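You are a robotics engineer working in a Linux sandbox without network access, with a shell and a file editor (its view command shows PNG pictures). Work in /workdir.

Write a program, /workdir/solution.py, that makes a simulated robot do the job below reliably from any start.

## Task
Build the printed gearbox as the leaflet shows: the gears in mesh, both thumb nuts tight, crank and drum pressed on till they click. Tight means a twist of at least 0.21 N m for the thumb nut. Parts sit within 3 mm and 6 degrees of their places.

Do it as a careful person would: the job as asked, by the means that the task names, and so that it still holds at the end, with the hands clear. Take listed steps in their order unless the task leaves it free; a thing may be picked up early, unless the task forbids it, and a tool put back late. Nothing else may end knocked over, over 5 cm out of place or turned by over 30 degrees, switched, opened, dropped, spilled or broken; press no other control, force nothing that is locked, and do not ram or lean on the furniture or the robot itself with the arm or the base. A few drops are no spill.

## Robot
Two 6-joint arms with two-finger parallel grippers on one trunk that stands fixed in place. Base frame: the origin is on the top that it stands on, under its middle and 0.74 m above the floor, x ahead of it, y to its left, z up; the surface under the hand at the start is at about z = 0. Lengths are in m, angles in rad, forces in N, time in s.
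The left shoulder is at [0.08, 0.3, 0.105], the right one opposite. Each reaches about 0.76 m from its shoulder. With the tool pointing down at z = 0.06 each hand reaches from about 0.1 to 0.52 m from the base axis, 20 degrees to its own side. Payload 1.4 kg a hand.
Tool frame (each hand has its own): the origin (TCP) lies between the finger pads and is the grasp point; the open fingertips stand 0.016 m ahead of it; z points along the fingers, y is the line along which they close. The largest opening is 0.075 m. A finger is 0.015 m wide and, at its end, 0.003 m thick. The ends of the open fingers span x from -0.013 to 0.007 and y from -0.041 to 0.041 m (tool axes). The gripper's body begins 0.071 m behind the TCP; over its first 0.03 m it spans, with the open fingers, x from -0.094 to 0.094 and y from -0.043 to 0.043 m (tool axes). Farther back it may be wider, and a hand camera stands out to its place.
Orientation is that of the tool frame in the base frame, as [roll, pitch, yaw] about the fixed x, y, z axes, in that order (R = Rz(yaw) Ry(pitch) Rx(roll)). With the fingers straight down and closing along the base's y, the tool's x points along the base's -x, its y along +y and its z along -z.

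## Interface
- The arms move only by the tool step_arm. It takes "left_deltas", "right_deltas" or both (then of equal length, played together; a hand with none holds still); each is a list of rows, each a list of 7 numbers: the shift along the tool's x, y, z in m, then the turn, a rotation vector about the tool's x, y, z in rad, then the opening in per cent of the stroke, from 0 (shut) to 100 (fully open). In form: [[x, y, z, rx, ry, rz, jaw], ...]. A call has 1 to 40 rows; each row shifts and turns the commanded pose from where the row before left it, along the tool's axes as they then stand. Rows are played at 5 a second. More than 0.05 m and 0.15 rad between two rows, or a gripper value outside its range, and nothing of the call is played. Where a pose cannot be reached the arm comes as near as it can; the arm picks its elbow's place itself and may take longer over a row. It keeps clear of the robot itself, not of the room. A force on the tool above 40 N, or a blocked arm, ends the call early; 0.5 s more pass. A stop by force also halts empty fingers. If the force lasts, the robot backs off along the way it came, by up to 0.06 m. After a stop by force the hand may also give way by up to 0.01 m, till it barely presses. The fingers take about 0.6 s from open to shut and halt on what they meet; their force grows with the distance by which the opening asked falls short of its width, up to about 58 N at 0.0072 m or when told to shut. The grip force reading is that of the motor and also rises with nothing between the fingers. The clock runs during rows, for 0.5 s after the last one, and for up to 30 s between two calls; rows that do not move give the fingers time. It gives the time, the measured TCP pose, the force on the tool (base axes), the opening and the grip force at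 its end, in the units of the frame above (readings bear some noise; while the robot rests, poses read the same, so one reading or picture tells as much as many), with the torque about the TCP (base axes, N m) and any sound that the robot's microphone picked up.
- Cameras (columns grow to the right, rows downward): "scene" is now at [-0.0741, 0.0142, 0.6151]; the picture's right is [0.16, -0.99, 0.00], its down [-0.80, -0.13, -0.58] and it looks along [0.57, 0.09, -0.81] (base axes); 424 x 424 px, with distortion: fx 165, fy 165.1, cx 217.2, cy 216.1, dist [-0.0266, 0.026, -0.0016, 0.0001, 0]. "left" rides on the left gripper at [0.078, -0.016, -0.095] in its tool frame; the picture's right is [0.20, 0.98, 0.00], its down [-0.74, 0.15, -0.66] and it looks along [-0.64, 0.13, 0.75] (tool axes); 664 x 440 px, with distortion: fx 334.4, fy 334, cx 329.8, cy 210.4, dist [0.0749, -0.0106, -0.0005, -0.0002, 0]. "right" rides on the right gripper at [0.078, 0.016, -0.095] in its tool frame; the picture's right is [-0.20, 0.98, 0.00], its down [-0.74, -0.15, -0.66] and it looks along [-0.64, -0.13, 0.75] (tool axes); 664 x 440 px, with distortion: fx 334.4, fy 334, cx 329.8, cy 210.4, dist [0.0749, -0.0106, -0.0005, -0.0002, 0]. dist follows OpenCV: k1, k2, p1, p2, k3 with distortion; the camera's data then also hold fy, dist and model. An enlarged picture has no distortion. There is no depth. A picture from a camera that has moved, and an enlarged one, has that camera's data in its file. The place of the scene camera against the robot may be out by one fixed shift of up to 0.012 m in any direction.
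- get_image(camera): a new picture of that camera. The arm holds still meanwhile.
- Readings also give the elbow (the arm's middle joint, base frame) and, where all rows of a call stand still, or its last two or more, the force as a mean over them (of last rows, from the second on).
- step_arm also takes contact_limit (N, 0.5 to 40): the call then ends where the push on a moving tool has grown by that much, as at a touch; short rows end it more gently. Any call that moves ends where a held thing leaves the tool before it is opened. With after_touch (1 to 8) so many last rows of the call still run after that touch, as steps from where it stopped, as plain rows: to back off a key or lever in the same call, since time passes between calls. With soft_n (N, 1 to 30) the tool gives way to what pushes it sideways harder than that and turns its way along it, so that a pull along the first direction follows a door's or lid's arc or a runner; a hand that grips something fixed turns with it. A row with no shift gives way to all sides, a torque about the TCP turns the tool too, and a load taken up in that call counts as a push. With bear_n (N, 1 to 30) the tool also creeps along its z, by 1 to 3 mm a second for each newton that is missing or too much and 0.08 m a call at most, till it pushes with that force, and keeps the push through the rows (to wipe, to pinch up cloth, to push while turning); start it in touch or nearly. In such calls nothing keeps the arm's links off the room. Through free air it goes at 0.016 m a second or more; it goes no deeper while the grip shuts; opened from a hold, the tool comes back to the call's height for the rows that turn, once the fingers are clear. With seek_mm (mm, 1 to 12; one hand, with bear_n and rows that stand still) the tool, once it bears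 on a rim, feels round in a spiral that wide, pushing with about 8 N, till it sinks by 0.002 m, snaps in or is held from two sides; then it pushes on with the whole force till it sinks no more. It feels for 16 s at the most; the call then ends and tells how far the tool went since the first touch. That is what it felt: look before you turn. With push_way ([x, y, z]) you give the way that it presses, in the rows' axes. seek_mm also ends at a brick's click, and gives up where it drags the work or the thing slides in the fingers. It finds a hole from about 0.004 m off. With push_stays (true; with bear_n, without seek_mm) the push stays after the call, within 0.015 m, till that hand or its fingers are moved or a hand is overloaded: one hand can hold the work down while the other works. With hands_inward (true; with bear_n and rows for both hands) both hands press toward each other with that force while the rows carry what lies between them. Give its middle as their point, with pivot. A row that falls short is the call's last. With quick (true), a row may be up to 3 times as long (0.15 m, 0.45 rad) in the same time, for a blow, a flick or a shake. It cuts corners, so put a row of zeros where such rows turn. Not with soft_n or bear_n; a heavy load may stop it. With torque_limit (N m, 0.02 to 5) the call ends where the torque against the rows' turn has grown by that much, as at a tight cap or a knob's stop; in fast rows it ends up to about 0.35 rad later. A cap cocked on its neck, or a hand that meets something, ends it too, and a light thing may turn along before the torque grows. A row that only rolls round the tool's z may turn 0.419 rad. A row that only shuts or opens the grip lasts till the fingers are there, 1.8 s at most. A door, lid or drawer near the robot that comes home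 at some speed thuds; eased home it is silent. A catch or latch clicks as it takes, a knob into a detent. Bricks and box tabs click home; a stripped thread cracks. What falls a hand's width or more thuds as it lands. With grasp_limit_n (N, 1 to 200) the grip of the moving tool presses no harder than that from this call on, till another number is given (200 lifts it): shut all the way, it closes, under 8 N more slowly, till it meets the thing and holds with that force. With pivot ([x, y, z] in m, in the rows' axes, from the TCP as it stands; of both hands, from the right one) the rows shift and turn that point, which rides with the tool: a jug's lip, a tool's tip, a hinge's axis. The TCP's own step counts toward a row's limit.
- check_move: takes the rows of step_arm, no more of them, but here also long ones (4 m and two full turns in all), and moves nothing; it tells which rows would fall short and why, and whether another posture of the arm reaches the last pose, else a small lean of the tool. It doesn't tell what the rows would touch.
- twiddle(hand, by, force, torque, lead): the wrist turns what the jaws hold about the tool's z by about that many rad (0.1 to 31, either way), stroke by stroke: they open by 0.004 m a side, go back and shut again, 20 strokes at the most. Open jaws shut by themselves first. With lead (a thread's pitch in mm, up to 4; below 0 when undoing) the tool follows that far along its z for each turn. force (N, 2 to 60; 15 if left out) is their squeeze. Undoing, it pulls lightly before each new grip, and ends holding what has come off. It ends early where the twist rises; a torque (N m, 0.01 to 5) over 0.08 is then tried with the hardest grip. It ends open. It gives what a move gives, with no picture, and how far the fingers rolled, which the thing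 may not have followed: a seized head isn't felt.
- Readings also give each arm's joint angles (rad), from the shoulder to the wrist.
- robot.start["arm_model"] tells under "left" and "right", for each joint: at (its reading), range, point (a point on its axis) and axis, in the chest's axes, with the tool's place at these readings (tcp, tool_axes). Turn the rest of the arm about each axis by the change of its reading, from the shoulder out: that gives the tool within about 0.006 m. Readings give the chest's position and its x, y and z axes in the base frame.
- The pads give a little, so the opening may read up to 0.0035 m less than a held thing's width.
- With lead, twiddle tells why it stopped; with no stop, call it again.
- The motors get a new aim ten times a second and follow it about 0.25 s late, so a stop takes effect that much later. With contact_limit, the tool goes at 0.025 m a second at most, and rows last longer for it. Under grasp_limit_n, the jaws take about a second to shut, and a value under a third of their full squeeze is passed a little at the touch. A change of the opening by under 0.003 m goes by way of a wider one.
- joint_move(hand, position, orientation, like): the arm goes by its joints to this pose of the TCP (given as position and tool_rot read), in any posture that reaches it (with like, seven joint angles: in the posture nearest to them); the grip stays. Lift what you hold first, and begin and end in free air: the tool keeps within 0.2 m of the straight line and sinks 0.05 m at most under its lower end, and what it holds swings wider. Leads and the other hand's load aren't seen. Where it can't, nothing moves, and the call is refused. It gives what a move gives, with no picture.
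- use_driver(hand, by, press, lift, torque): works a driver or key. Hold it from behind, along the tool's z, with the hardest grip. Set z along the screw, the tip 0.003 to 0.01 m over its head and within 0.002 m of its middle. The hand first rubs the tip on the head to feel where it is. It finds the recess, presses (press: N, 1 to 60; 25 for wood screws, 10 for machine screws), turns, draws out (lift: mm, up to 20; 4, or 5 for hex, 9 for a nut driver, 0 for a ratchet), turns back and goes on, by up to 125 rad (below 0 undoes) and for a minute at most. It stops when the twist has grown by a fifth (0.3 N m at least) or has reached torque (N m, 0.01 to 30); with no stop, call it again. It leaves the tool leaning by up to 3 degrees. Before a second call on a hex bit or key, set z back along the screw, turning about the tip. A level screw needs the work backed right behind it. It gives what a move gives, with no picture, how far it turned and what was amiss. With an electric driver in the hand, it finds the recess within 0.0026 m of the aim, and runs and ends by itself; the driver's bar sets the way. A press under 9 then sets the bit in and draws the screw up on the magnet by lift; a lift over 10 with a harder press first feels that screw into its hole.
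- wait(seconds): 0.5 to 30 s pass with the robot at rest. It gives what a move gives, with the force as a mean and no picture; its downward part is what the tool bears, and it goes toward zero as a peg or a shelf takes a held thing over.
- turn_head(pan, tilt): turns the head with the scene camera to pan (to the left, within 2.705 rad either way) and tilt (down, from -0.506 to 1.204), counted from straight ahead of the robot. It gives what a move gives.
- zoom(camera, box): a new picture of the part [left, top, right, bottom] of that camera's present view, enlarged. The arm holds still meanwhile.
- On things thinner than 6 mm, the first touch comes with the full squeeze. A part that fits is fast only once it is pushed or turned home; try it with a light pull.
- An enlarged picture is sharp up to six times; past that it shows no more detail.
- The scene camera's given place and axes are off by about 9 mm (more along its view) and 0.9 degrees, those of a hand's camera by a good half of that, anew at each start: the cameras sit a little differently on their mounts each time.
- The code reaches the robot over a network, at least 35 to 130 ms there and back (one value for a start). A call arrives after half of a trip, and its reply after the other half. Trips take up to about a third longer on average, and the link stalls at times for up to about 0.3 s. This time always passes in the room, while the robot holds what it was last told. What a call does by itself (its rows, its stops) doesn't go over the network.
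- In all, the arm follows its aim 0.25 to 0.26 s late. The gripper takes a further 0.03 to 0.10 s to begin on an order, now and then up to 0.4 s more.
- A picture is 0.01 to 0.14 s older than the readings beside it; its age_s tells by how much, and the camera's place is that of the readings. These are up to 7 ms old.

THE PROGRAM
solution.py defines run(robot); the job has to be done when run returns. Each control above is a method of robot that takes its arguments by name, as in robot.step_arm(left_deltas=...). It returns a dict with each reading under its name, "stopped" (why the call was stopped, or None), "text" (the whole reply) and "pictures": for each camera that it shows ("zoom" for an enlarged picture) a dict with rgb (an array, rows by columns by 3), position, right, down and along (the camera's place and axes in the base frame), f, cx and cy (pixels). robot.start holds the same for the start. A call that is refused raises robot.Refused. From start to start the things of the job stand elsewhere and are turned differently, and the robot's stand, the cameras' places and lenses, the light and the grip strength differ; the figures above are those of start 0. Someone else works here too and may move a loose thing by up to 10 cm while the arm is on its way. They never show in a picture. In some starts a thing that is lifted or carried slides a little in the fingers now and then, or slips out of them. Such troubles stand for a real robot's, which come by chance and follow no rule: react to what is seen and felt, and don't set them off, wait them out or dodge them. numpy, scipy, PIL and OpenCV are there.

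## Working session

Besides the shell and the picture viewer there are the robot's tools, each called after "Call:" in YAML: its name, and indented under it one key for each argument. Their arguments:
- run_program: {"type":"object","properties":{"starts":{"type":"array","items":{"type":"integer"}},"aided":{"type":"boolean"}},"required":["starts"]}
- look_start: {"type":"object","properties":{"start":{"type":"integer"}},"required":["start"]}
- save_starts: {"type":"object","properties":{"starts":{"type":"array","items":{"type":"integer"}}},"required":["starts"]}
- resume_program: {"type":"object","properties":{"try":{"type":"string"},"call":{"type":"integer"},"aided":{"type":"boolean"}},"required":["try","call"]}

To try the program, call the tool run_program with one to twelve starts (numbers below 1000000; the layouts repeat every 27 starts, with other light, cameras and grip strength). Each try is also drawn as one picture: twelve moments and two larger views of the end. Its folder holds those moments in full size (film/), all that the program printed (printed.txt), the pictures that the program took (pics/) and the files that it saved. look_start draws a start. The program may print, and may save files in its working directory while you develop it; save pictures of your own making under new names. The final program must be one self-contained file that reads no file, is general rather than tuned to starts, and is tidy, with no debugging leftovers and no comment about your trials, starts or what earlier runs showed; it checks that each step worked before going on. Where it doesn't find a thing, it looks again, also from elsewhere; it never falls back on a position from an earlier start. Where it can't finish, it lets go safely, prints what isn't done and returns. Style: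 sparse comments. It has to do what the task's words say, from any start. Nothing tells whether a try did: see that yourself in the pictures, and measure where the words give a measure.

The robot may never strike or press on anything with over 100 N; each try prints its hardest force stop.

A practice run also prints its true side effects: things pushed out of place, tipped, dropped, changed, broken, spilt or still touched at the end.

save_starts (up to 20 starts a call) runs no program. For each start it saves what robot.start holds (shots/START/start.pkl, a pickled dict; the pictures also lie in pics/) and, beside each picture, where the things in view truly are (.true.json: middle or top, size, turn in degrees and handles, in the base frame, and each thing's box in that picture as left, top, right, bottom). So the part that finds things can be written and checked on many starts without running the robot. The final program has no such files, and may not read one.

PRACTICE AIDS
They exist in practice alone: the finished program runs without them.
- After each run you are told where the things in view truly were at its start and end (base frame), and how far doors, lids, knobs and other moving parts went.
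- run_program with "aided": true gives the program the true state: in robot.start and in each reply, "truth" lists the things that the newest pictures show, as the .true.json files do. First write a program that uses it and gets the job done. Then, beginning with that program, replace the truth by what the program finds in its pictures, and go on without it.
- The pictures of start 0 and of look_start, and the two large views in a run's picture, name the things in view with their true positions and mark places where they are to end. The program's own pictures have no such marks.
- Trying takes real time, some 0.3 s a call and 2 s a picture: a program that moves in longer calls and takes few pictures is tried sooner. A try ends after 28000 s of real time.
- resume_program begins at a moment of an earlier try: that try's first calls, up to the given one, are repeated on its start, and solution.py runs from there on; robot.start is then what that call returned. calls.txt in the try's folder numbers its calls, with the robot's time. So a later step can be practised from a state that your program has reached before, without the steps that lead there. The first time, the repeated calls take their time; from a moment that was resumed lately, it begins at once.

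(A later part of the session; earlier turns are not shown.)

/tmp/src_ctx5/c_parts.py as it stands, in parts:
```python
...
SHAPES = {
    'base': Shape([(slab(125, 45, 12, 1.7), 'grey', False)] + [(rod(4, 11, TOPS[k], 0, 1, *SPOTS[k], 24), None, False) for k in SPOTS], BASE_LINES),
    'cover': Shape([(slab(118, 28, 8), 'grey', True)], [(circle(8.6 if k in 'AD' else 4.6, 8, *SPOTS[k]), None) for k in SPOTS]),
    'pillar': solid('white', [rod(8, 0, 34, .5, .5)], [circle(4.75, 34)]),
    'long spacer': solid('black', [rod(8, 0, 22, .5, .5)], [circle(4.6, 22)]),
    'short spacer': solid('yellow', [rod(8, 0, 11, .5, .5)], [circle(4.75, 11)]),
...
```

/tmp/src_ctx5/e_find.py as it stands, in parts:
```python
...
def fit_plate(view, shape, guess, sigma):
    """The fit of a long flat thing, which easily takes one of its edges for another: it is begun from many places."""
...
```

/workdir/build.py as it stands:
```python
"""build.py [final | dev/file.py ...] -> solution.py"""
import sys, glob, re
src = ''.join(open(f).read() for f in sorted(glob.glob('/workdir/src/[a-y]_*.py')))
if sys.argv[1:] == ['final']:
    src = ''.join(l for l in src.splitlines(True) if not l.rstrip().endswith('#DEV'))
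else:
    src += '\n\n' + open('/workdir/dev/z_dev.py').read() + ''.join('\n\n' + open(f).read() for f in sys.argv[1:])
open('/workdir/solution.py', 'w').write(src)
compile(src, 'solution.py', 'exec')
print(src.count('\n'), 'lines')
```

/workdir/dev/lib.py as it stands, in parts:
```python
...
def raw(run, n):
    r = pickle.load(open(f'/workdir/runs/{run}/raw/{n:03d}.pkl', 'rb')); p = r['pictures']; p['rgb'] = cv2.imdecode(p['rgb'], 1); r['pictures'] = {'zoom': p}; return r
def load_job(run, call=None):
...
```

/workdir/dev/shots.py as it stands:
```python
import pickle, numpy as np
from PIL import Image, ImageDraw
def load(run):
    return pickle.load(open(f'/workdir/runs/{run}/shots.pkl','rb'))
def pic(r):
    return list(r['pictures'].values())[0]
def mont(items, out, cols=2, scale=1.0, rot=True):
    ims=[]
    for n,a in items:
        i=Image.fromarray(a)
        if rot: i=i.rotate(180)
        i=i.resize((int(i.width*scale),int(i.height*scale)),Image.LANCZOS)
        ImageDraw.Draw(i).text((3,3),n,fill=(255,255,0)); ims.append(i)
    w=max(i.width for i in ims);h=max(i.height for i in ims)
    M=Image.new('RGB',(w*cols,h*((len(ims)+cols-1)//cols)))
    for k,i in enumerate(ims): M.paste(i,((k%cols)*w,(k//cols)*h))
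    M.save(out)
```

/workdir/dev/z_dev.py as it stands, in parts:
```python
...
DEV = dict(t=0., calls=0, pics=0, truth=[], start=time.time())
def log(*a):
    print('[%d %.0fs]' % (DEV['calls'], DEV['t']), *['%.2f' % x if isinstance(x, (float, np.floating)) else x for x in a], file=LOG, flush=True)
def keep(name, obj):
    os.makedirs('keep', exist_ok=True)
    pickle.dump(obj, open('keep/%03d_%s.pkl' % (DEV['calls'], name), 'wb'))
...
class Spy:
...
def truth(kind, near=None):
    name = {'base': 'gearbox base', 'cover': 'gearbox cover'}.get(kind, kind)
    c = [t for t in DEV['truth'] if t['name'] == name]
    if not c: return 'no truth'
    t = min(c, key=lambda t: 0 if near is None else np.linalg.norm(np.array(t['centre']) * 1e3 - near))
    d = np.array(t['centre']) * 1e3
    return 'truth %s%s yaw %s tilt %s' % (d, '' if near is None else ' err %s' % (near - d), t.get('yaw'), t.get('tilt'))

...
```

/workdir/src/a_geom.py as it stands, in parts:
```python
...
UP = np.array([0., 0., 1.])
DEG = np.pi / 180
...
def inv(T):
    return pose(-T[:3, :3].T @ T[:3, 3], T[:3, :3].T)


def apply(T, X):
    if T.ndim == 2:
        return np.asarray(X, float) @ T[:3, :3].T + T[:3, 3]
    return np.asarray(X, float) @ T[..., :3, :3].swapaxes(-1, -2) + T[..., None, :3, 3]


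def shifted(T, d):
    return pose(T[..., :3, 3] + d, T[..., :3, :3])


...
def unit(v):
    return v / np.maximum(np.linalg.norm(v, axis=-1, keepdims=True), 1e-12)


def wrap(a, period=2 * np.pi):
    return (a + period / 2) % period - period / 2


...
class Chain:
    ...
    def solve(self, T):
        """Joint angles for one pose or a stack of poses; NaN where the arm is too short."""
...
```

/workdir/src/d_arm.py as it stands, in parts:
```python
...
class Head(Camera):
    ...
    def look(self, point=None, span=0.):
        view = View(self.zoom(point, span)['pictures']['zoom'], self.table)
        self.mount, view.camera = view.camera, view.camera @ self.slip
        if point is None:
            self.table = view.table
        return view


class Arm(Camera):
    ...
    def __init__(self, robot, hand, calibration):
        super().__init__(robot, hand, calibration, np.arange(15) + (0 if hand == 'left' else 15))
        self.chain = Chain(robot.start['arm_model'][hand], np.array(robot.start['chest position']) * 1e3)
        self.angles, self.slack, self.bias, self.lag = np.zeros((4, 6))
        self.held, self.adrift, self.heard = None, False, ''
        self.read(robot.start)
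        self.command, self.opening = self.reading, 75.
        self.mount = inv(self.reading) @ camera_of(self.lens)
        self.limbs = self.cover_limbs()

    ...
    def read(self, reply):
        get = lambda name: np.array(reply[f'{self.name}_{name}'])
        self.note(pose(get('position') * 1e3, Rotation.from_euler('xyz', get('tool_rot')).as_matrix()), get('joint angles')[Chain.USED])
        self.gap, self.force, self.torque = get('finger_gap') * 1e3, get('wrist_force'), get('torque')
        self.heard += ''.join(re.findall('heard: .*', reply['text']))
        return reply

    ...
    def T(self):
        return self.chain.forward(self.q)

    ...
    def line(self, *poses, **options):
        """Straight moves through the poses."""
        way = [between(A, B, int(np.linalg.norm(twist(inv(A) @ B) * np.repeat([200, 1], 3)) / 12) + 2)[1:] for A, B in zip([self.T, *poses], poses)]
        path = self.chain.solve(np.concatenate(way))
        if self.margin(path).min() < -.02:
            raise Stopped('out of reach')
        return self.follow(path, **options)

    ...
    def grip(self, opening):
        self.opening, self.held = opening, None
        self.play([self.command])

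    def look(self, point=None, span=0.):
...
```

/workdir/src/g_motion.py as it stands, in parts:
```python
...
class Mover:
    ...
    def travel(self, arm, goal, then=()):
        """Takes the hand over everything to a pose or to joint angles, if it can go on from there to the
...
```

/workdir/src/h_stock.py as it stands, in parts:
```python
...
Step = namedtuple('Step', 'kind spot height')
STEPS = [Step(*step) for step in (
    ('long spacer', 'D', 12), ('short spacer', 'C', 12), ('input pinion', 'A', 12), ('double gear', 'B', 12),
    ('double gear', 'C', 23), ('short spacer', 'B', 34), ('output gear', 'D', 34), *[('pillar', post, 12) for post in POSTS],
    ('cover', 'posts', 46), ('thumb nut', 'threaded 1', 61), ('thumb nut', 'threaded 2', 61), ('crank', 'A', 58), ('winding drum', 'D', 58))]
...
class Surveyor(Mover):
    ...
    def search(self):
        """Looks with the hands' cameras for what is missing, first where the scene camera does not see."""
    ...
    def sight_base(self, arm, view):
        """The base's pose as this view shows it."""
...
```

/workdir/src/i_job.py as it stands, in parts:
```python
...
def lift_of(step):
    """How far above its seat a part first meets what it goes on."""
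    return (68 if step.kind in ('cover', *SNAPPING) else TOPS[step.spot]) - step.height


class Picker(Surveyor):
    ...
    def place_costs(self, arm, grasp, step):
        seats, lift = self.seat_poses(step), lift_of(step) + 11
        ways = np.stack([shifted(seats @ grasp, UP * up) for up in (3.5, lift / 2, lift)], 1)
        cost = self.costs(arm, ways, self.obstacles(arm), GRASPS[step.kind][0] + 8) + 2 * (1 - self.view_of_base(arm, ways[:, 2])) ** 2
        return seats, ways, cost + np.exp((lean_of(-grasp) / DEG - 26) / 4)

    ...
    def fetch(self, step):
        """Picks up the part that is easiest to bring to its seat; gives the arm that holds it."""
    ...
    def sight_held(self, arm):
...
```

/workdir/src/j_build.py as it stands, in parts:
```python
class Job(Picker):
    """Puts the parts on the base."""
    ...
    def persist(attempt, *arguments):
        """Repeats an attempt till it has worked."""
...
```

```bash
cd /workdir && sed -n '113,145p;265,296p' runs/030_start8/log.txt | cut -c1-250; ls runs/030_start8/snap | sed -n 30,50p
```

```text
[154 241s] STEP short spacer B left cost 2.84 tilt -10.00 (326.0 -118.5 0.0 yaw -0.2 lean 0.0)
[155 241s]   travel left stops 2 lack 0.00
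[157 246s]   sight short spacer score 0.94 share 0.98 moved [-4.   4.2  1.9] (321.9 -114.3 1.9 yaw -1.8 lean 1.0) truth [ 320. -117.    6.] err [1.8 2.6 1.4] yaw 117.0 tilt 0
[159 248s]   sight short spacer score 0.94 share 1.00 moved [-0.5 -0.1 -0.1] (321.4 -114.3 1.4 yaw -2.5 lean 0.9) truth [ 320. -117.    6.] err [1.3 2.6 0.9] yaw 117.0 tilt 0
[160 250s]   grasp miss [0.  0.8 0.3]
[161 251s]   gap 13.90 of 16
[163 253s]   travel left stops 3 lack 0.00
[165 262s]   held short spacer share 0.88 n 83 support 0.50 moved [ 1.1  0.6 -1.6 -2.  -0.2 -1.4] lean 1.16 truth [320. 201.  71.] err [ 1.2  3.8 -1. ] yaw -74.0 tilt 1
[166 262s]   base left sigma [0.5 0.5 0.5 1.9 2.3 1.6] share 0.77 support 0.58 n 456 miss [-0.2  0.3 -0.  -0.5 -1.4 -0.6]
[168 265s]   over [-0.6  0.3 22.6] [-0.2  0.1  0.2]
[169 265s]   true truth [319. 201.  63.] err [ 0.8  4.4 -1.3] yaw -72.0 tilt 1 truth [321. 183.  33.] err [ 0.7  3.1 -0.5] yaw -87.0 tilt 0
[170 266s]   lower 13.50 [-1.7  0.3 17.5] F [ 6.3 -1.2 18.5]
[171 270s]   twisted [-6.7  0.2 18.4] F [ 3.8 -0.6  8.2]
[172 287s]    < step_arm {'bear_n': 8, 'push_way': [-0.20326880529929722, -0.01659774091421067, 0.9789822816520952], 'seek_mm': 4} None the left tool went since the first touch: [0.0, 0.0003, 0.0]
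[172 287s]   seek [-7.3 -0.1 18.1] F [ 2.6 -0.3 11.3]
[175 289s]   held short spacer share 0.93 n 83 support 0.56 moved [-0.3  0.7 -1.4  0.9 -0.1  0.4] lean 2.21 truth [322. 204.  70.] err [ 0.9  3.7 -0.5] yaw -72.0 tilt 4
[176 289s]   base left sigma [0.5 0.4 0.5 1.8 2.  1.5] share 0.81 support 0.59 n 404 miss [-0.2  0.2  0.1 -0.9 -1.1 -0.1]
[178 293s]   over [-0.  -0.1 22.9] [-0.1  0.   0.1]
[179 293s]   true truth [319. 202.  64.] err [ 1.7  3.5 -1.7] yaw -70.0 tilt 1 truth [321. 183.  33.] err [ 0.9  3.5 -0.1] yaw -87.0 tilt 0
[180 294s]   lower 13.50 [-1.   0.3 17.6] F [ 5.7 -1.2 16. ]
[181 298s]   twisted [-6.   0.7 18. ] F [0.2 0.2 5.8]
[182 315s]    < step_arm {'bear_n': 8, 'push_way': [-0.21835959595113635, -0.01514817714703887, 0.9757507978911312], 'seek_mm': 4} None the left tool went since the first touch: [-0.0001, 0.0, 0.0]
[182 315s]   seek [-6.8 -0.6 17.4] F [-1.8  1.6  9.2]
[185 318s]   held short spacer share 0.95 n 84 support 0.58 moved [-0.1  0.5 -1.6  1.2  0.   0.5] lean 2.00 truth [322. 206.  70.] err [ 1.5  3.3 -0.7] yaw -69.0 tilt 3
[186 318s]   base left sigma [0.5 0.4 0.5 1.7 1.9 1.5] share 0.80 support 0.60 n 388 miss [-0.2  0.2 -0.1 -0.6 -1.1  0. ]
[191 325s]   over [ 0.1  1.1 22.7] [-0.1  0.2  0.1]
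[192 325s]   true truth [319. 203.  64.] err [ 1.5  3.6 -1.7] yaw -67.0 tilt 1 truth [321. 183.  33.] err [0.8 3.4 0. ] yaw -87.0 tilt 0
[193 326s]   lower 13.50 [-2.4  0.9 17.5] F [ 5.1  0.4 15.1]
[194 330s]   twisted [-8.   0.4 17.2] F [ 0.4 -0.8  1.9]
[195 349s]    < step_arm {'bear_n': 8, 'push_way': [-0.2309419374237546, -0.025213016672183376, 0.9726407997453386], 'seek_mm': 4} None the left tool went since the first touch: [0.0004, 0.0001, 0.0002]
[195 349s]   seek [-8.7  0.3 -2.5] F [-3.   2.2  8.9]
[199 353s]   base left sigma [0.5 0.4 0.5 1.7 1.9 1.5] share 0.82 support 0.58 n 401 miss [-0.2  0.1  0.  -0.2 -1.1  0.2]
[199 353s]   seated short spacer share 0.17 n 7 off [ 0.1  0.  -0.6  0.3 -0.4 -1.3] truth [263. 207.   6.] err [57.9 -1.9 33.6] yaw -76.0 tilt 180
[363 585s] TIGHTEN threaded 1 left cost 2.19 arc 240 tilt 0.00
[364 585s]   travel left stops 2 lack 0.00
[366 588s]   base left sigma [0.4 0.4 0.5 1.7 1.7 1.3] share 0.80 support 0.47 n 218 miss [ 0.2  0.1  0.1 -0.3  0.3 -0.3]
[372 607s]   stroke 216 Tz 0.06 F [ 1.4 -1.5  8.9] miss [0.3 1.  2.7] gap 26.50 
[376 625s]   stroke 432 Tz 0.06 F [ 0.3 -0.7  8.2] miss [0.5 1.6 2.2] gap 26.40 
[380 645s]   stroke 648 Tz 0.05 F [-1.8 -1.8  4.4] miss [0.2 0.1 2.3] gap 27.20 
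[384 664s]   stroke 864 Tz 0.03 F [ 2.1 -1.2  4.7] miss [ 0.  -0.2  1.4] gap 26.60 
[388 684s]   stroke 1080 Tz 0.07 F [-0.4 -1.1  4.9] miss [0.4 0.3 1.6] gap 26.40 
[392 703s]   stroke 1296 Tz 0.08 F [1.  0.6 1.8] miss [ 0.2 -1.1  0.7] gap 26.00 
[396 721s]   stroke 1512 Tz 0.08 F [ 0.3 -2.5  6.8] miss [0.4 1.1 1.9] gap 26.20 
[400 743s]   stroke 1728 Tz 0.07 F [-0.6 -2.6  7.5] miss [0.5 0.6 1.9] gap 26.40 
[404 762s]   stroke 1944 Tz 0.06 F [ 1.9 -1.1  4.1] miss [ 0.  -1.1  1.2] gap 26.90 
[408 780s]   stroke 2160 Tz 0.11 F [ 1.3 -1.5  4.6] miss [-0.1 -1.7  1.5] gap 27.10 
[412 791s]    < step_arm {'torque_limit': 0.24} stopped in row 7 (left hand): the torque grew by the amount asked; the commanded pose is now the measured one 
[414 794s]   stroke 2196 Tz 0.63 F [-2.5  2.   6.7] miss [ 0.4 -0.5  2. ] gap 26.40 [0.29, 0.63]
[415 796s]    < step_arm {} None left hand out of reach, approached as far as the arm can: row 1 (row 1: the arm can't take that pose from this posture; short by 0.0 m and 0.07 rad)
[415 796s] TROUBLE Stopped('out of reach')
[415 796s] TIGHTEN threaded 1 left cost 2.19 arc 240 tilt 0.00
[417 797s]   travel left stops 2 lack 0.00
[419 802s]   base left sigma [0.4 0.4 0.5 1.6 1.7 1.3] share 0.79 support 0.49 n 202 miss [ 0.2  0.2 -0.1 -0.5 -0.3 -0.7]
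[425 811s]    < step_arm {'torque_limit': 0.24} stopped in row 3 (left hand): the torque grew by the amount asked; the commanded pose is now the measured one 
[427 814s]   stroke 6 Tz 0.58 F [-5.8 -1.7  9.3] miss [0.6 0.3 1.4] gap 26.50 [0.12, 0.58]
[428 816s]    < step_arm {} None left hand out of reach, approached as far as the arm can: row 1 (row 1: the arm can't take that pose from this posture; short by 0.0 m and 0.052 rad)
[428 816s] TROUBLE Stopped('out of reach')
[428 816s] TIGHTEN threaded 1 left cost 2.19 arc 240 tilt 0.00
[430 817s]   travel left stops 3 lack 0.00
[432 823s]   base left sigma [0.4 0.4 0.5 1.6 1.7 1.3] share 0.74 support 0.39 n 214 miss [ 0.1  0.1 -0.1  0.3  0.1 -1. ]
[438 833s]    < step_arm {'torque_limit': 0.24} stopped in row 3 (left hand): the torque grew by the amount asked; the commanded pose is now the measured one 
[439 834s]   stroke 12 Tz 0.55 F [-4.  -1.6  4.3] miss [0.1 0.9 2.4] gap 26.50 [0.55]
[440 836s]    < step_arm {} None left hand out of reach, approached as far as the arm can: row 1 (row 1: the arm can't take that pose from this posture; short by 0.0 m and 0.052 rad)
[440 836s] TROUBLE Stopped('out of reach')
[440 836s] TIGHTEN threaded 1 left cost 2.19 arc 240 tilt 0.00
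129_seated.jpg
132_double_gear.jpg
134_double_gear.jpg
141_held.jpg
142_base.jpg
154_base.jpg
154_seated.jpg
157_short_spacer.jpg
159_short_spacer.jpg
165_held.jpg
166_base.jpg
175_held.jpg
176_base.jpg
185_held.jpg
186_base.jpg
199_base.jpg
199_seated.jpg
202_output_gear.jpg
204_output_gear.jpg
210_held.jpg
211_base.jpg
```

```bash
cd /workdir && cat > dev/st_ins.py <<'EOF'
import re,glob,sys,numpy as np
np.set_printoptions(precision=1,suppress=True)
vec=lambda s:[np.array([float(x) for x in m.split()]) for m in re.findall(r'\[([-\d. e]+)\]',s)]
rows=[]
for f in sorted(glob.glob(f'/workdir/runs/{sys.argv[1]}_start*/log.txt')):
    L=open(f).read().split('\n'); st=f.split('start')[1].split('/')[0]
    for i,l in enumerate(L):
        if 'STEP' in l: kind=' '.join(l.split('STEP ')[1].split(' cost')[0].split()); tilt=l.split('tilt ')[1].split()[0]
        if '  over' in l:
            over=vec(l.split('over')[1])[0]; t=L[i+1]; errs=[np.array([float(x) for x in m.split()]) for m in re.findall(r'err \[([-\d. e]+)\]',t)]
            true=over[:2]-(errs[0]-errs[1])[:2] if len(errs)==2 else over[:2]*np.nan
            ev=[]
            for m in L[i+2:]:
                if '  lower' in m or 'twisted' in m or '  seek' in m:
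                    v=vec(m.split(']',1)[1]); ev.append((m.split()[2][0],v[0]))
                elif '<' in m or 'press' in m: continue
                else: break
            rows.append((st,kind,tilt,over,true,ev))
ok=[r for r in rows if not any(e[0]!='l' for e in r[5][:2]) and 'nut' not in r[1]]
print(len(rows),len(ok))
import collections
for k in ('spacer','pinion','gear','pillar','cover','crank','drum'):
    print(k,'first-go true offsets',sorted(round(float(np.hypot(*r[4])),1) for r in ok if k in r[1]))
for r in rows:
    if any(e[0]!='l' for e in r[5]) and 'nut' not in r[1]: print(r[0],r[1],r[2],'over',r[3][:2],'true',r[4],' '.join(e[0]+str(e[1]).replace(' ',',').replace(',,',',').replace('[,','[') for e in r[5]))
EOF
python3 dev/st_ins.py 030
```

```text
138 91
spacer first-go true offsets [0.2, 0.3, 0.3, 0.4, 0.6, 0.7, 0.7, 0.8, 0.8, 0.8, 0.9, 0.9, 0.9, 1.0, 1.0, 1.0, 1.2, 1.3, 1.3, 1.3, 1.3, 1.5, 1.5, 1.5, 1.5, 1.7]
pinion first-go true offsets [0.4, 0.5, 0.6, 0.7, 2.1, 3.0, 3.0]
gear first-go true offsets [0.1, 0.1, 0.1, 0.2, 0.3, 0.3, 0.4, 0.7, 0.7, 0.8, 1.0, 1.0, 1.1, 1.3, 1.4, 1.6, 1.7, 1.9, 2.0, 2.1, 2.2, 2.5, 4.2]
pillar first-go true offsets [0.6, 0.9, 0.9, 0.9, 1.0, 1.1, 1.1, 1.3, 1.6, 1.7, 1.9, 2.0, 2.2, 2.6, 2.8, 3.2, 3.5, 3.7, 4.4, 5.0, 6.4]
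cover first-go true offsets [0.3, 0.4, 0.6, 1.0, 1.0, 1.2, 1.4]
crank first-go true offsets [0.2, 0.5, 0.9, 2.2]
drum first-go true offsets [1.0, 2.2, 2.2]
0 pillar plain 1 left 8.00 over [-0.9 -0.1] true [ 0.2 -1.5] l[-2.6,1.5,40.6] t[-0.1,0.1,35.9] l[-0.8,0.7,22.1] l[-0.8,0.5,8.7] l[-1.9,0.3,-0.5]
0 pillar threaded 2 right 8.00 over [-1.3  0.2] true [-2.2  0.8] l[-1.8,-0.4,52.6] t[0.3,0.,48.7] l[0.2,0.1,34.,] l[0.1,-0.3,21.2] l[0.4,-0.4,8.5] l[0.2,-1.1,-0.6]
10 short spacer C right 0.00 over [-0.2 -0.7] true [ 1.4 -0.6] l[-0.9,-1.6,41.,] t[-3.6,-1.4,41.4] s[-2.3,-2.8,41.3]
10 short spacer C right 0.00 over [-0.4 -0.5] true [ 0.2 -1.8] l[-1.3,-1.2,39.5] t[-1.8,-1.1,39.8] s[-1.4,-1.7,39.6]
10 output gear D left 8.00 over [-0.9  0.8] true [0.8 1.4] l[-0.9,2.2,5.7] t[-0.2,-0.,-0.4]
10 pillar plain 2 right 8.00 over [0.4 0.5] true [ 2.6 -0.4] l[-1.6,-1.1,40.1] t[-0.3,0.6,35.1] l[-0.1,0.8,21.7] l[-0.3,0.8,9.6] l[-0.5,-0.1,-0.8]
10 pillar threaded 2 right 24.00 over [-0.4 -0. ] true [1.2 0.8] l[-2.1,-1.4,51.,] t[0.8,0.5,48.2] l[0.,,0.8,33.4] l[-0.6,0.1,21.3] l[-0.3,-0.8,7.9] l[-1.2,-0.3,-1.9]
11 input pinion A left 0.00 over [0. 0.] true [1.1 1. ] l[-0.3,0.6,28.1] t[0.7,-0.1,24.,] l[1.2,-1.,12.1] l[0.7,-0.9,-1.2]
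4 short spacer C right 8.00 over [0.  0.1] true [1.2 0. ] l[-1.2,1.3,35.5] l[-0.8,0.7,24.,] l[-0.8,0.2,12.7] t[-0.9,1.1,9.6] l[-0.8,-0.2,-0.6]
4 input pinion A left 8.00 over [ 0.3 -0.6] true [-1.2 -0.7] l[-0.9,-0.2,28.8] t[1.2,-0.9,24.,] l[1.,-0.9,10.,] l[0.5,-0.5,-0.1]
4 double gear B left 8.00 over [0.3 0.4] true [0.9 1.1] l[-1.7,0.4,40.2] t[-0.4,1.,40.9] s[0.4,1.6,41.2]
4 double gear B left 8.00 over [0.1 0.5] true [0.  0.1] l[-1.5,1.5,41.,] t[-1.,,1.4,40.6] s[0.1,2.4,41.1]
5 short spacer C right 8.00 over [-0.4  0. ] true [ 1.4 -1.4] l[-0.2,0.1,41.8] t[-1.1,1.,36.6] l[-0.5,0.1,23.6] l[-0.4,-0.2,11.6] l[-1.,-0.4,-0.4]
5 input pinion A left 0.00 over [ 0.1 -1.6] true [ 1.6 -1.1] l[-1.6,0.1,28.6] t[-1.8,2.3,28.4] s[-2.5,2.,28.7]
5 input pinion A left 0.00 over [-0.5  0.2] true [-0.5  1. ] l[-1.7,1.,28.1] t[-2.,,1.7,28.6] s[-3.,,1.6,28.5]
5 input pinion A left 0.00 over [0.2 0. ] true [0.7 1.8] l[-0.8,1.5,27.8] t[-1.7,2.9,28.3] s[-2.4,2.7,28.5]
5 double gear B left 0.00 over [-0.   0.2] true [0.4 0.7] l[-1.,,1.3,40.5] t[-1.1,1.3,40.6]
5 double gear B left 0.00 over [-0.3  0.1] true [0.3 0.8] l[-1.1,1.1,40.3] t[-0.5,-0.6,36.9] l[-0.2,-0.9,23.1] l[-0.4,-0.3,8.5] l[-0.6,0.4,-0.8]
6 short spacer B right 16.00 over [-0.1  0. ] true [ 1.3 -0.2] l[-0.3,-0.3,18.9] t[2.3,2.3,19.2] s[2.,,1.8,17.7]
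6 short spacer B right 16.00 over [0.1 0.1] true [0.3 0.8] l[-0.4,0.8,19.5] t[2.4,3.1,19.5] s[2.8,2.8,18.3]
6 output gear D left -10.00 over [ 0.5 -0.4] true [1.6 0.2] l[-0.4,2.5,6.1] t[0.7,4.4,6.1] s[0.5,4.5,6.2]
6 pillar plain 2 left 16.00 over [-0.3 -0.3] true [-0.8 -1.2] l[-1.9,0.7,41.6] t[-0.2,0.7,34.6] l[-0.4,0.4,23.6] l[-1.2,0.4,9.7] l[-2.,,1.1,-0.4]
6 crank A left 16.00 over [ 0.4 -0.4] true [-1.6 -3.3] l[-1.3,-0.1,10.4] t[-1.1,0.2,10.2] s[-0.7,0.8,9.8]
6 crank A left 16.00 over [-0.7  0.1] true [-3.8 -2.5] l[-0.6,0.3,9.1] t[-0.7,-0.4,10.,] s[-1.2,-0.6,9.5]
6 crank A left 16.00 over [-0.4 -0. ] true [-3.1 -2.4] l[-0.7,0.2,8.8] t[-1.2,-0.3,10.1] s[-1.,,0.,,8.8]
6 winding drum D left 0.00 over [ 0.4 -0.3] true [-0.3 -0.4] l[-1.3,0.7,8.3] t[0.4,0.3,4.7] l[-0.1,0.7,-0.4]
8 short spacer B left -10.00 over [-0.6  0.3] true [-0.7 -1. ] l[-1.7,0.3,17.5] t[-6.7,0.2,18.4] s[-7.3,-0.1,18.1]
8 short spacer B left -10.00 over [-0.  -0.1] true [-0.8 -0.1] l[-1.,,0.3,17.6] t[-6.,,0.7,18.,] s[-6.8,-0.6,17.4]
8 short spacer B left -10.00 over [0.1 1.1] true [-0.6  0.9] l[-2.4,0.9,17.5] t[-8.,,0.4,17.2] s[-8.7,0.3,-2.5]
8 pillar threaded 1 left 8.00 over [ 0.2 -0.1] true [0.6 0.9] l[-2.2,0.,52.9] t[0.4,-0.5,46.5] l[-0.2,-0.8,33.9] l[-0.8,-0.8,21.2] l[-0.6,-0.6,9.4] l[-1.1,-0.6,-0.1]
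8 pillar plain 2 right 16.00 over [-0.4  0.2] true [ 0.7 -0.7] l[-2.1,-1.5,41.1] t[-0.8,1.,35.2] l[-0.4,0.8,17.9] l[-0.4,0.8,8.5] l[-0.6,0.7,-0.8]
8 pillar threaded 2 right 16.00 over [-0.2 -0.3] true [ 0.3 -1. ] l[-0.7,-1.,53.4] t[0.4,0.4,46.5] l[0.5,0.8,32.8] l[0.2,1.1,20.6] l[0.5,1.1,4.7] l[-0.5,1.6,-0.7]
9 short spacer B right -10.00 over [-1.2 -1.9] true [-1.2 -2.2] l[0.9,0.4,20.,] t[0.3,0.5,19.6] s[-0.4,-1.4,17.,]
9 short spacer B right -10.00 over [0.3 0.5] true [-0.1  0.9] l[0.7,0.6,18.9] t[0.8,0.8,19.2] s[-1.8,-0.6,17.1]
9 output gear D left 0.00 over [-0.8  1.7] true [-0.4  1.3] l[-1.6,1.6,5.9] t[-2.1,1.,,6.4] s[-2.6,0.8,7.,]
9 output gear D left 0.00 over [-0.5 -0.4] true [-1.1 -0.2] l[-2.2,0.7,5.3] t[-1.6,1.8,5.6] s[-2.5,1.4,6.3]
```

```bash
cd /workdir && cat > dev/st_ins2.py <<'EOF'
from lib import *
import re
vec=lambda s:[np.array([float(x) for x in m.split()]) for m in re.findall(r'\[([-\d. e]+)\]',s)]
R={}
for f in sorted(glob.glob(f'/workdir/runs/{sys.argv[1]}_start*/log.txt')):
    L=open(f).read().split('\n'); st=f.split('/')[-2]
    for i,l in enumerate(L):
        if 'STEP' in l: kind=' '.join(l.split('STEP ')[1].split(' cost')[0].split()[:2]).replace(' threaded','').replace(' plain','').replace(' posts','').replace(' A','')
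        if '  over' in l:
            over=vec(l.split('over')[1])[0]; t=L[i+1]; errs=[np.array([float(x) for x in m.split()]) for m in re.findall(r'err \[([-\d. e]+)\]',t)]
            if len(errs)<2: continue
            n=int(t[1:].split()[0]); p=raw(st,n)['pictures']['zoom']
            fw=unit(np.array(p['along'])[:2]); side=np.array([-fw[1],fw[0]])
            e=errs[0]-errs[1]
            low=[m for m in L[i+2:i+5] if '  lower' in m]
            lv=vec(low[0].split(']',1)[1])[0] if low else over*np.nan
            passed=bool(low) and lv[2]<float(low[0].split()[3])+2.2
            arm=np.array(p['position'])[:2]*1e3-(60,300 if 'left' in [x for x in L[:i] if 'STEP' in x][-1] else -300); out=unit(arm); tang=np.array([-out[1],out[0]])
            R.setdefault(kind,[]).append([e[:2]@fw,e[:2]@side,e[2],over[:2]@out,over[:2]@tang,lv[:2]@out if passed else np.nan,lv[:2]@tang if passed else np.nan,errs[0][2],errs[1][2]])
print('kind n | est err fwd, side, z | over out,tang | lower out,tang | part z err, base z err')
for k,v in R.items():
    v=np.array(v); v=v[np.abs(v[:,:3]).max(1)<8]; print('%-13s'%k,len(v),'mean',np.nanmean(v,0).round(1),'sd',np.nanstd(v,0).round(1))
EOF
cd dev && python3 st_ins2.py 030
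```

```text
kind n | est err fwd, side, z | over out,tang | lower out,tang | part z err, base z err
long spacer   10 mean [-0.4  0.3  0.4  0.   0.2 -0.3 -0.1 -0.1 -0.5] sd [0.7 0.5 0.4 0.4 0.3 0.2 0.3 0.9 0.5]
short spacer  26 mean [-0.4  0.5 -0.  -0.2  0.1 -0.4  0.3  0.   0.1] sd [0.7 0.6 0.8 0.7 0.3 0.5 0.6 0.9 0.7]
input pinion  12 mean [ 0.1 -0.6 -0.1 -0.  -0.2  0.3 -0.3 -0.5 -0.3] sd [0.6 1.4 0.7 0.4 0.4 0.4 0.3 0.8 0.5]
double gear   20 mean [-0.2  0.1  0.4  0.2 -0.1 -0.  -0.   0.  -0.3] sd [0.5 0.7 0.7 0.8 0.4 0.4 0.5 0.7 0.5]
output gear   11 mean [-0.1  0.3  0.5 -0.1 -0.1 -0.4 -0.3  0.4 -0.1] sd [0.9 1.2 0.8 0.7 0.3 0.6 1.3 1.2 0.7]
pillar        29 mean [-0.4 -0.1  0.6  0.  -0.  -0.2 -0.   0.1 -0.5] sd [1.5 1.9 0.9 0.4 0.4 0.5 0.5 0.9 0.8]
cover         7 mean [-0.7 -0.1  0.2 -0.3 -0.1 -0.3  0.2  0.6  0.4] sd [0.3 0.4 0.8 0.2 0.3 0.5 0.4 0.5 0.5]
thumb nut     12 mean [ 0.1  0.3 -0.5 -0.1 -0.1 -0.1 -0.1 -0.3  0.1] sd [1.6 1.4 1.1 0.5 0.3 0.3 0.1 1.6 1.1]
crank         7 mean [-1.6  0.8  0.9 -0.1 -0.1  0.1  0.1  1.1  0.2] sd [1.9 0.8 0.9 0.4 0.4 0.7 0.2 1.3 0.5]
winding drum  4 mean [-1.   0.2  0.2  0.1 -0.   0.2  0.   0.5  0.2] sd [0.7 0.6 0.6 0.4 0.3 0.3 0.9 0.9 0.3]
```

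```bash
cd /workdir && grep -n "STEP thumb" runs/030_start11/log.txt | head; n=$(grep -n "STEP thumb" runs/030_start11/log.txt | tail -1 | cut -d: -f1); sed -n "$n,+48p" runs/030_start11/log.txt | cut -c1-230
```

```text
242:[344 480s] STEP thumb nut threaded 1 left cost 2.22 tilt -10.00 (373.1 -143.2 0.0 yaw 3.6 lean 0.0)
[344 480s] STEP thumb nut threaded 1 left cost 2.22 tilt -10.00 (373.1 -143.2 0.0 yaw 3.6 lean 0.0)
[345 480s]   travel left stops 3 lack 0.00
[347 487s]   sight thumb nut score 0.90 share 0.85 moved [1.9 4.9 0.6] (375.0 -138.3 0.6 yaw 5.6 lean 0.3) truth [ 368. -147.    7.] err [7.1 8.7 0.6] yaw -98.0 tilt 0
[349 489s]   sight thumb nut score 0.91 share 0.87 moved [ 0.4 -1.6  1.3] (375.4 -139.8 1.8 yaw 5.7 lean 0.4) truth [ 368. -147.    7.] err [7.4 7.2 1.8] yaw -98.0 tilt 0
[354 496s]   grasp miss [-1.1 -2.   2.1]
[355 496s]   gap 26.10 of 28
[357 498s]   travel left stops 3 lack 0.00
[359 507s]   held thumb nut share 0.78 n 153 support 0.28 moved [ 0.5  0.5 -1.3 -1.   0.5 -1.4] lean 0.37 truth [298. 141.  84.] err [ 1.4  7.9 -1. ] yaw 50.0 tilt 1
[360 507s]   base left sigma [0.5 0.4 0.5 1.9 2.1 1.5] share 0.80 support 0.49 n 298 miss [-0.1  0.2 -0.2 -2.8 -2.1 -0.1]
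[364 512s]   over [ 0.2 -0.7  6.9] [-0.1 -0.1  0. ]
[365 512s]   true truth [297. 143.  77.] err [ 0.9  7.5 -1.6] yaw 51.0 tilt 0 truth [321.  39.  33.] err [ 2.6  8.8 -0. ] yaw -86.0 tilt 0
[366 514s]   lower -2.50 [-0.4 -0.1  1.5] F [ 3.5 -3.1 16.1]
[367 517s]   twisted [-4.4  1.5  2.2] F [ 3.8 -1.6  8. ]
[368 534s]    < step_arm {'bear_n': 8, 'push_way': [-0.18446612160681072, 0.006448642847425548, 0.9828177170690239], 'seek_mm': 4} None the left tool went since the first touch: [0.0005, 0.0009, 0.0001]
[368 534s]   seek [-3.9  2.7  1.6] F [-1.8  0.7 10.8]
[371 536s]   held thumb nut share 0.81 n 156 support 0.30 moved [ 0.1  0.3 -0.   0.5  0.4  1.6] lean 1.74 truth [299. 144.  85.] err [ 1.4  8.1 -0.4] yaw 51.0 tilt 1
[372 536s]   base left sigma [0.4 0.4 0.5 1.8 2.  1.5] share 0.80 support 0.51 n 281 miss [-0.1  0.1 -0.3 -1.7 -1.4  0.8]
[374 540s]   over [ 0.3 -0.3  6.9] [-0.   0.1 -0.1]
[375 540s]   true truth [297. 143.  78.] err [ 1.   7.6 -1.9] yaw 51.0 tilt 1 truth [321.  39.  33.] err [2.7 8.4 0.8] yaw -86.0 tilt 0
[376 541s]   lower -2.50 [0.2 1.1 1.1] F [ 4.2 -2.4 12.1]
[377 545s]   twisted [-3.   1.7  2. ] F [ 2.4 -0.8  4.8]
[378 562s]    < step_arm {'bear_n': 8, 'push_way': [-0.19082716727030877, 0.004818808798709904, 0.9816118231324188], 'seek_mm': 4} None the left tool went since the first touch: [0.0002, 0.0005, 0.0]
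[378 562s]   seek [-2.8  1.2  0.9] F [-2.   1.9  6.8]
[382 565s]   base left sigma [0.4 0.4 0.5 1.8 1.9 1.4] share 0.80 support 0.51 n 285 miss [-0.1  0.1 -0.2 -2.1 -2.1  0.9]
[382 565s]   seated thumb nut share 0.05 n 9 off [-0.  -0.  10.  -0.1  0.   1.4] truth [225. 151.   7.] err [72.1  0.3 62.1] yaw 112.0 tilt 180
[382 565s] TIGHTEN threaded 1 left cost 2.18 arc 240 tilt 0.00
[383 565s]   travel left stops 2 lack 0.00
[385 568s]   base left sigma [0.4 0.4 0.5 1.7 1.7 1.4] share 0.78 support 0.49 n 272 miss [ 0.1  0.2 -0.3  0.6  1.   0.3]
[391 576s] TROUBLE Trouble('the fingers missed the thumb nut')
[391 576s] TIGHTEN threaded 1 left cost 2.18 arc 240 tilt 0.00
[392 576s]   travel left stops 3 lack 0.00
[394 583s]   base left sigma [0.4 0.4 0.5 1.6 1.7 1.4] share 0.80 support 0.53 n 285 miss [-0.   0.3 -0.2  0.1  0.6 -1. ]
[400 591s] TROUBLE Trouble('the fingers missed the thumb nut')
[400 591s] TIGHTEN threaded 1 left cost 2.18 arc 240 tilt 0.00
[401 591s]   travel left stops 2 lack 0.00
[403 597s]   base left sigma [0.4 0.4 0.5 1.6 1.7 1.4] share 0.77 support 0.53 n 279 miss [-0.1  0.3 -0.3 -0.7 -0.9 -0.5]
[409 605s] TROUBLE Trouble('the fingers missed the thumb nut')
[409 605s] TIGHTEN threaded 1 left cost 2.18 arc 240 tilt 0.00
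[410 605s]   travel left stops 3 lack 0.00
[412 612s]   base left sigma [0.4 0.4 0.5 1.6 1.7 1.4] share 0.83 support 0.53 n 288 miss [-0.   0.3 -0.1 -0.2  0.1 -1. ]
[418 620s] TROUBLE Trouble('the fingers missed the thumb nut')
[418 620s] TIGHTEN threaded 1 left cost 2.18 arc 240 tilt 0.00
[419 620s]   travel left stops 3 lack 0.00
[421 626s]   base left sigma [0.4 0.4 0.5 1.6 1.7 1.4] share 0.80 support 0.50 n 281 miss [-0.   0.3 -0.1 -0.2  0.2 -0.7]
[427 635s] TROUBLE Trouble('the fingers missed the thumb nut')
[427 635s] TIGHTEN threaded 1 left cost 2.18 arc 240 tilt 0.00
[428 635s]   travel left stops 3 lack 0.00
[430 642s]   base left sigma [0.4 0.4 0.5 1.6 1.7 1.4] share 0.84 support 0.53 n 286 miss [-0.   0.2 -0.1 -0.1  0.1 -0.6]
[436 650s] TROUBLE Trouble('the fingers missed the thumb nut')
```

```bash
cd /workdir && n=$(grep -n "STEP input" runs/030_start13/log.txt | head -1 | cut -d: -f1); sed -n "$n,+16p" runs/030_start13/log.txt | cut -c1-330; echo; grep -h "  held" runs/030_start*/log.txt | awk '{print}' | python3 -c "
import sys,re,numpy as np
for l in sys.stdin:
    m=re.search(r'moved \[(.*?)\]',l); v=np.array([float(x) for x in m[1].split()])
    sh=float(l.split('share ')[1].split()[0])
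    if np.abs(v[3:]).max()>3.2 or np.abs(v[:2]).max()>4 or sh<.55: print(l[:190].rstrip())
" | awk '{k=$4 $5; c[k]++; if (c[k]<7) print}' | head -50
```

```text
[75 130s] STEP input pinion A left cost 3.48 tilt -20.00 (-24.4 301.6 0.0 yaw 2.8 lean 0.0)
[76 130s]   travel left stops 4 lack 3.34
[78 139s]   sight input pinion score 0.59 share 0.96 moved [-2.7  2.   1.3] (-27.2 303.6 1.3 yaw 3.9 lean 0.3) truth [-21. 303.  28.] err [-6.1  0.5  1.3] yaw 4.0 tilt 0
[80 141s]   sight input pinion score 0.59 share 0.94 moved [-0.2  0.2  0.4] (-27.4 304.0 1.5 yaw 3.7 lean 0.1) truth [-21. 303.  28.] err [-6.3  1.   1.5] yaw 4.0 tilt 0
[81 143s]   grasp miss [ 0.3 -0.6 -0.7]
[82 144s]   gap 14.80 of 16
[84 146s]   travel left stops 3 lack 0.00
[85 150s]    < step_arm {} stopped in row 16 (left hand): the held thing left the tool; the commanded pose is now the measured one heard: thud
[85 150s] TROUBLE Stopped('stopped in row 16 (left hand): the held thing left the tool; the commanded pose is now the measured one')
[87 151s]   travel left stops 2 lack 0.00
[89 157s]   travel right stops 2 lack 0.00
[100 159s]   stock winding drum 0.92 (339.0 366.0 0.0 yaw 2.0 lean 0.0) truth [343. 366.   9.] err [-4.  0.  0.] yaw 24.0 tilt 0
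[100 159s]   stock cover 0.92 (305.1 186.4 0.0 yaw 86.2 lean 0.0) truth [309. 187.   4.] err [-3.9 -0.6 -0. ] yaw -94.0 tilt 0
[100 159s]   stock thumb nut 0.91 (452.0 7.2 0.0 yaw 0.1 lean 0.0) truth [455.   8.   7.] err [-3.  -0.8  0. ] yaw -10.0 tilt 0
[100 159s]   stock crank 0.90 (380.0 422.1 0.0 yaw 82.7 lean 0.0) truth [385. 434.  15.] err [-3.4 -0.   0. ] yaw 82.0 tilt 0
[100 159s]   stock pillar 0.88 (367.5 124.7 0.0 yaw 0.8 lean 0.0) truth [370. 125.  17.] err [-2.5 -0.3  0. ] yaw -7.0 tilt 0
[100 159s]   stock thumb nut 0.87 (312.8 -92.9 0.0 yaw 1.5 lean 0.0) truth [315. -92.   7.] err [-2.2 -0.9  0. ] yaw 57.0 tilt 0

[230 329s]   held pillar share 0.52 n 54 support 0.45 moved [-0.2  0.4 -0.3 -1.3 -0.  -0.6] lean 0.83 truth [348. 119.  83.] err [-12.2  12.6  -1.2] yaw 10.0 tilt 1
[279 398s]   held pillar share 0.25 n 28 support 0.05 moved [ 0.2 -0.2  0.   1.6  1.   1. ] lean 0.81 truth [ 334. -251.   57.] err [ 3.9 12.7 -5. ] yaw -14.0 tilt 1
[282 403s]   held pillar share 0.24 n 27 support 0.04 moved [ 0.3  0.2 -0.1  1.6  0.8  0.8] lean 0.71 truth [ 337. -254.   58.] err [ 3.9 14.1 -5.1] yaw -14.0 tilt 1
[285 409s]   held pillar share 0.26 n 28 support 0.05 moved [ 0.3 -0.2  0.3  1.   1.1  1.1] lean 0.33 truth [ 336. -252.   58.] err [ 3.8 13.1 -4.5] yaw -14.0 tilt 1
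[288 414s]   held pillar share 0.25 n 28 support 0.05 moved [ 0.4 -0.1  0.7  1.4  0.8  0.7] lean 0.34 truth [ 337. -253.   58.] err [ 4.2 12.8 -5.3] yaw -14.0 tilt 1
[291 419s]   held pillar share 0.24 n 26 support 0.04 moved [ 0.3  0.2 -0.2  1.7  1.   0.9] lean 0.23 truth [ 337. -254.   58.] err [ 4.  13.7 -5.1] yaw -14.0 tilt 1
[335 469s]   held cover share 0.91 n 156 support 0.68 moved [-0.  -4.4  0.2  0.2 -0.4  1. ] lean 4.76 truth [262.  36.  82.] err [4.4 5.3 2.3] yaw -86.0 tilt 5
[583 1088s]   held crank share 0.50 n 79 support 0.31 moved [-0.4 -1.4  1.5  0.6 -0.2 -0.3] lean 1.14 truth [323.  84.  94.] err [ 8.  -8.5 -0.3] yaw -81.0 tilt 0
[607 1223s]   held crank share 0.52 n 68 support 0.27 moved [ 0.4  0.3 -1.4  0.7 -0.1  0.3] lean 0.35 truth [369.  21.  92.] err [-6.3  6.   3. ] yaw 43.0 tilt 0
[618 1252s]   held crank share 0.45 n 66 support 0.20 moved [ 0.1 -0.7  1.   0.2 -0.9  0.5] lean 1.67 truth [364.  23.  90.] err [-6.2  5.3  2.7] yaw 44.0 tilt 2
[628 1280s]   held crank share 0.50 n 69 support 0.23 moved [ 0.4 -0.8  0.2 -0.4 -0.4  0.1] lean 1.95 truth [365.  25.  90.] err [-5.2  5.2  2.5] yaw 43.0 tilt 2
[640 1315s]   held crank share 0.48 n 72 support 0.28 moved [-0.6 -0.  -1.2 -1.8 -0.1  0.4] lean 0.84 truth [243. 105.  47.] err [-10.3   7.2   3.5] yaw 119.0 tilt 2
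```

```bash
cd /workdir && ls runs/030_start13 runs/030_start13/film; sed -n 70,90p runs/030_start13/calls.txt | cut -c1-200; cat runs/030_start13/printed.txt | tail -30 | cut -c1-400
```

```text
runs/030_start13:
calls.txt
film
film.png
keep
log.txt
pics
printed.txt
raw
snap
solution.py

runs/030_start13/film:
00_0s.png
01_15s.png
02_29s.png
03_42s.png
04_75s.png
05_90s.png
06_96s.png
07_108s.png
08_121s.png
09_139s.png
10_157s.png
11_181s.png
70 123.9 s step_arm
71 125.7 s step_arm
72 127.1 s step_arm
73 128.1 s step_arm
74 130.3 s step_arm
75 130.5 s zoom
76 132.0 s check_move
77 139.3 s step_arm
78 139.3 s zoom
79 140.9 s step_arm
80 140.9 s zoom
81 143.4 s step_arm
82 144.4 s step_arm
83 146.4 s step_arm
84 146.7 s check_move
85 150.4 s step_arm
86 151.2 s joint_move
87 151.4 s check_move
88 157.4 s step_arm
89 157.6 s check_move
90 158.6 s step_arm
```

View /workdir/runs/030_start13/film.png

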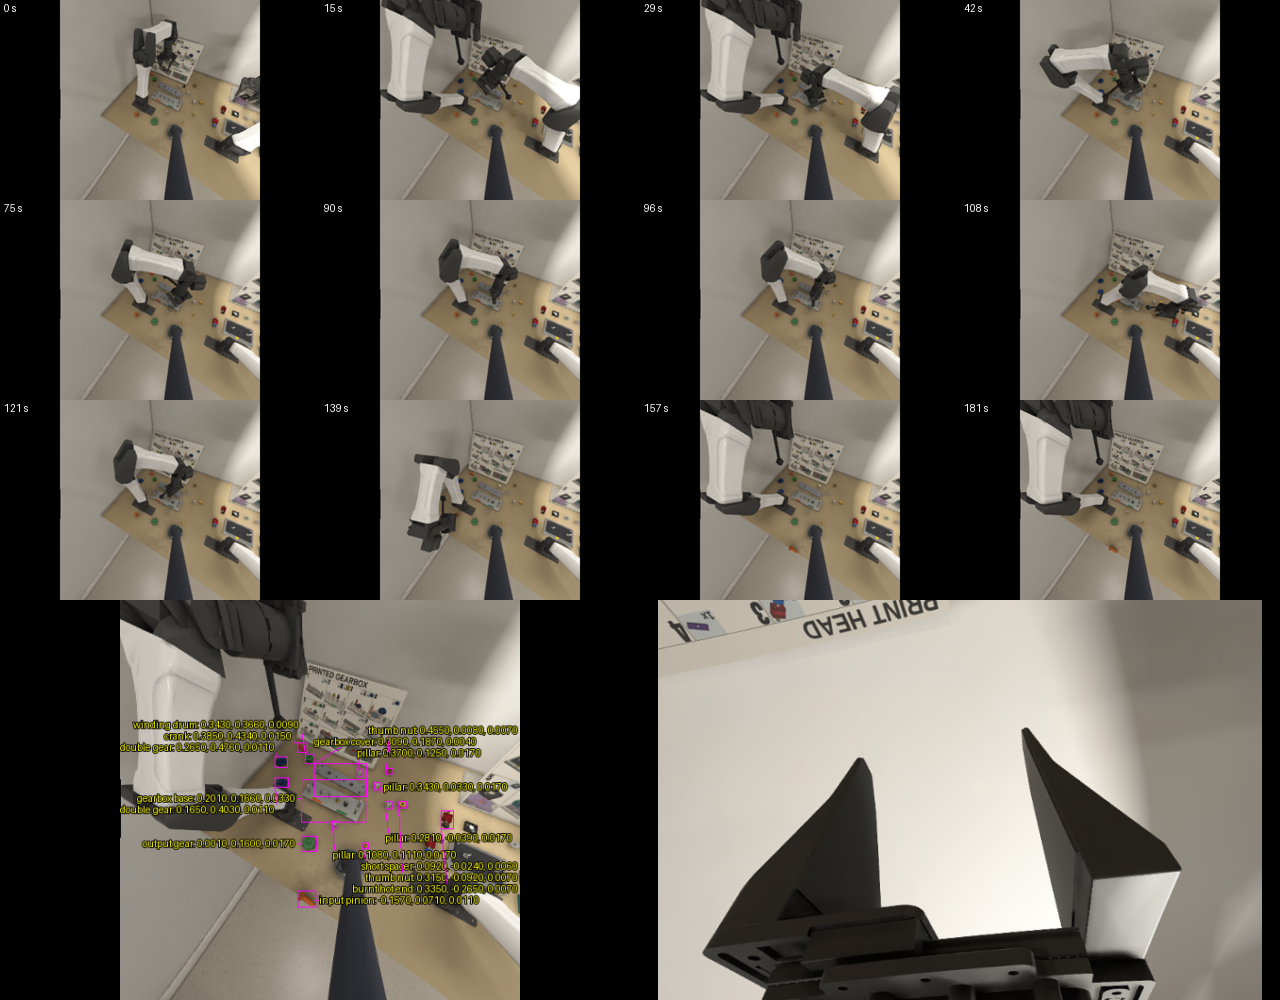

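```bash
cd /workdir
cat > dev/x16.py <<'EOF'
def run(robot):
    job = Job(Spy(robot))
    DEV['aided'] = bool(DEV['truth'])
    data = []
    try:
        job.persist(job.begin)
        step = STEPS[0]
        for _ in range(4):
            try:
                arm = job.fetch(step); break
            except Trouble as t: log('TROUBLE', t)
        def rec(tag):
            data.append(dict(tag=tag, cmd=arm.chain.solve(arm.command), angles=arm.angles, q=arm.q, F=arm.force, M=arm.torque, T=arm.T, lag=arm.lag.copy(), bias=arm.bias.copy(), name=arm.name))
        for spot, pickno in (('B', 0), ('C', 1), ('A', 2)):
            step = Step('long spacer', spot, 12)
            seats, ways, costs = job.place_costs(arm, inv(arm.held.T), step)
            order = np.argsort(costs); k = order[0]
            if pickno: k = min(order[:14], key=lambda j: -min(abs(wrap((j - u) * 12 * DEG)) for u in used))
            used = [k] if not pickno else used + [k]
            seat, way, lift = inv(job.base) @ seats[k], ways[k], lift_of(step)
            job.travel(arm, way[2], way[:1])
            job.sight_held(arm)
            goal = job.sight_base(arm, arm.look()) @ seat @ inv(arm.held.T)
            tip = arm.held.T[:3, 3]
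            side = unit(np.r_[goal[:2, 0], 0]) * 5
            for off in (side, -side):
                top = shifted(goal, UP * lift + off)
                arm.line(shifted(top, UP * 4), speed=10); arm.line(shifted(top, UP * 2.5), speed=10); rec('free')
                for depth in (0, 2, 4, 6):
                    arm.line(shifted(top, -UP * depth), speed=6, free=False); rec('press%d' % depth)
                    v = arm.look(); arm2 = arm.held.T
                    b = fit_plate(v, SHAPES['base'], job.base, (.5, .5, .5, 3, 3, 3))
                    log('press', depth, apply(arm.T, tip) - apply(top, tip), 'F', arm.force, 'M', np.round(arm.torque * 100), 'seen', apply(inv(b.T) @ arm.T, tip) - apply(inv(job.base) @ top, tip), 'share', b.share, truth('long spacer'))
                    data[-1]['seen'] = job.base @ inv(b.T) @ arm.T
                arm.line(shifted(top, UP * 4), speed=10, free=False); rec('up')
            keep('data', (data, arm.chain))
    except Exception:
        log(traceback.format_exc())
    keep('data', (data, [a.chain for a in job.arms]))
    log('real', time.time() - DEV['start'])
EOF
sed -i "s/keep('data', (data, arm.chain))/pass/; s/keep('data', (data, \[a.chain for a in job.arms\]))/keep('data', data); keep_job(job)/" dev/x16.py && python3 build.py dev/x16.py
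```

```text
1778 lines
```

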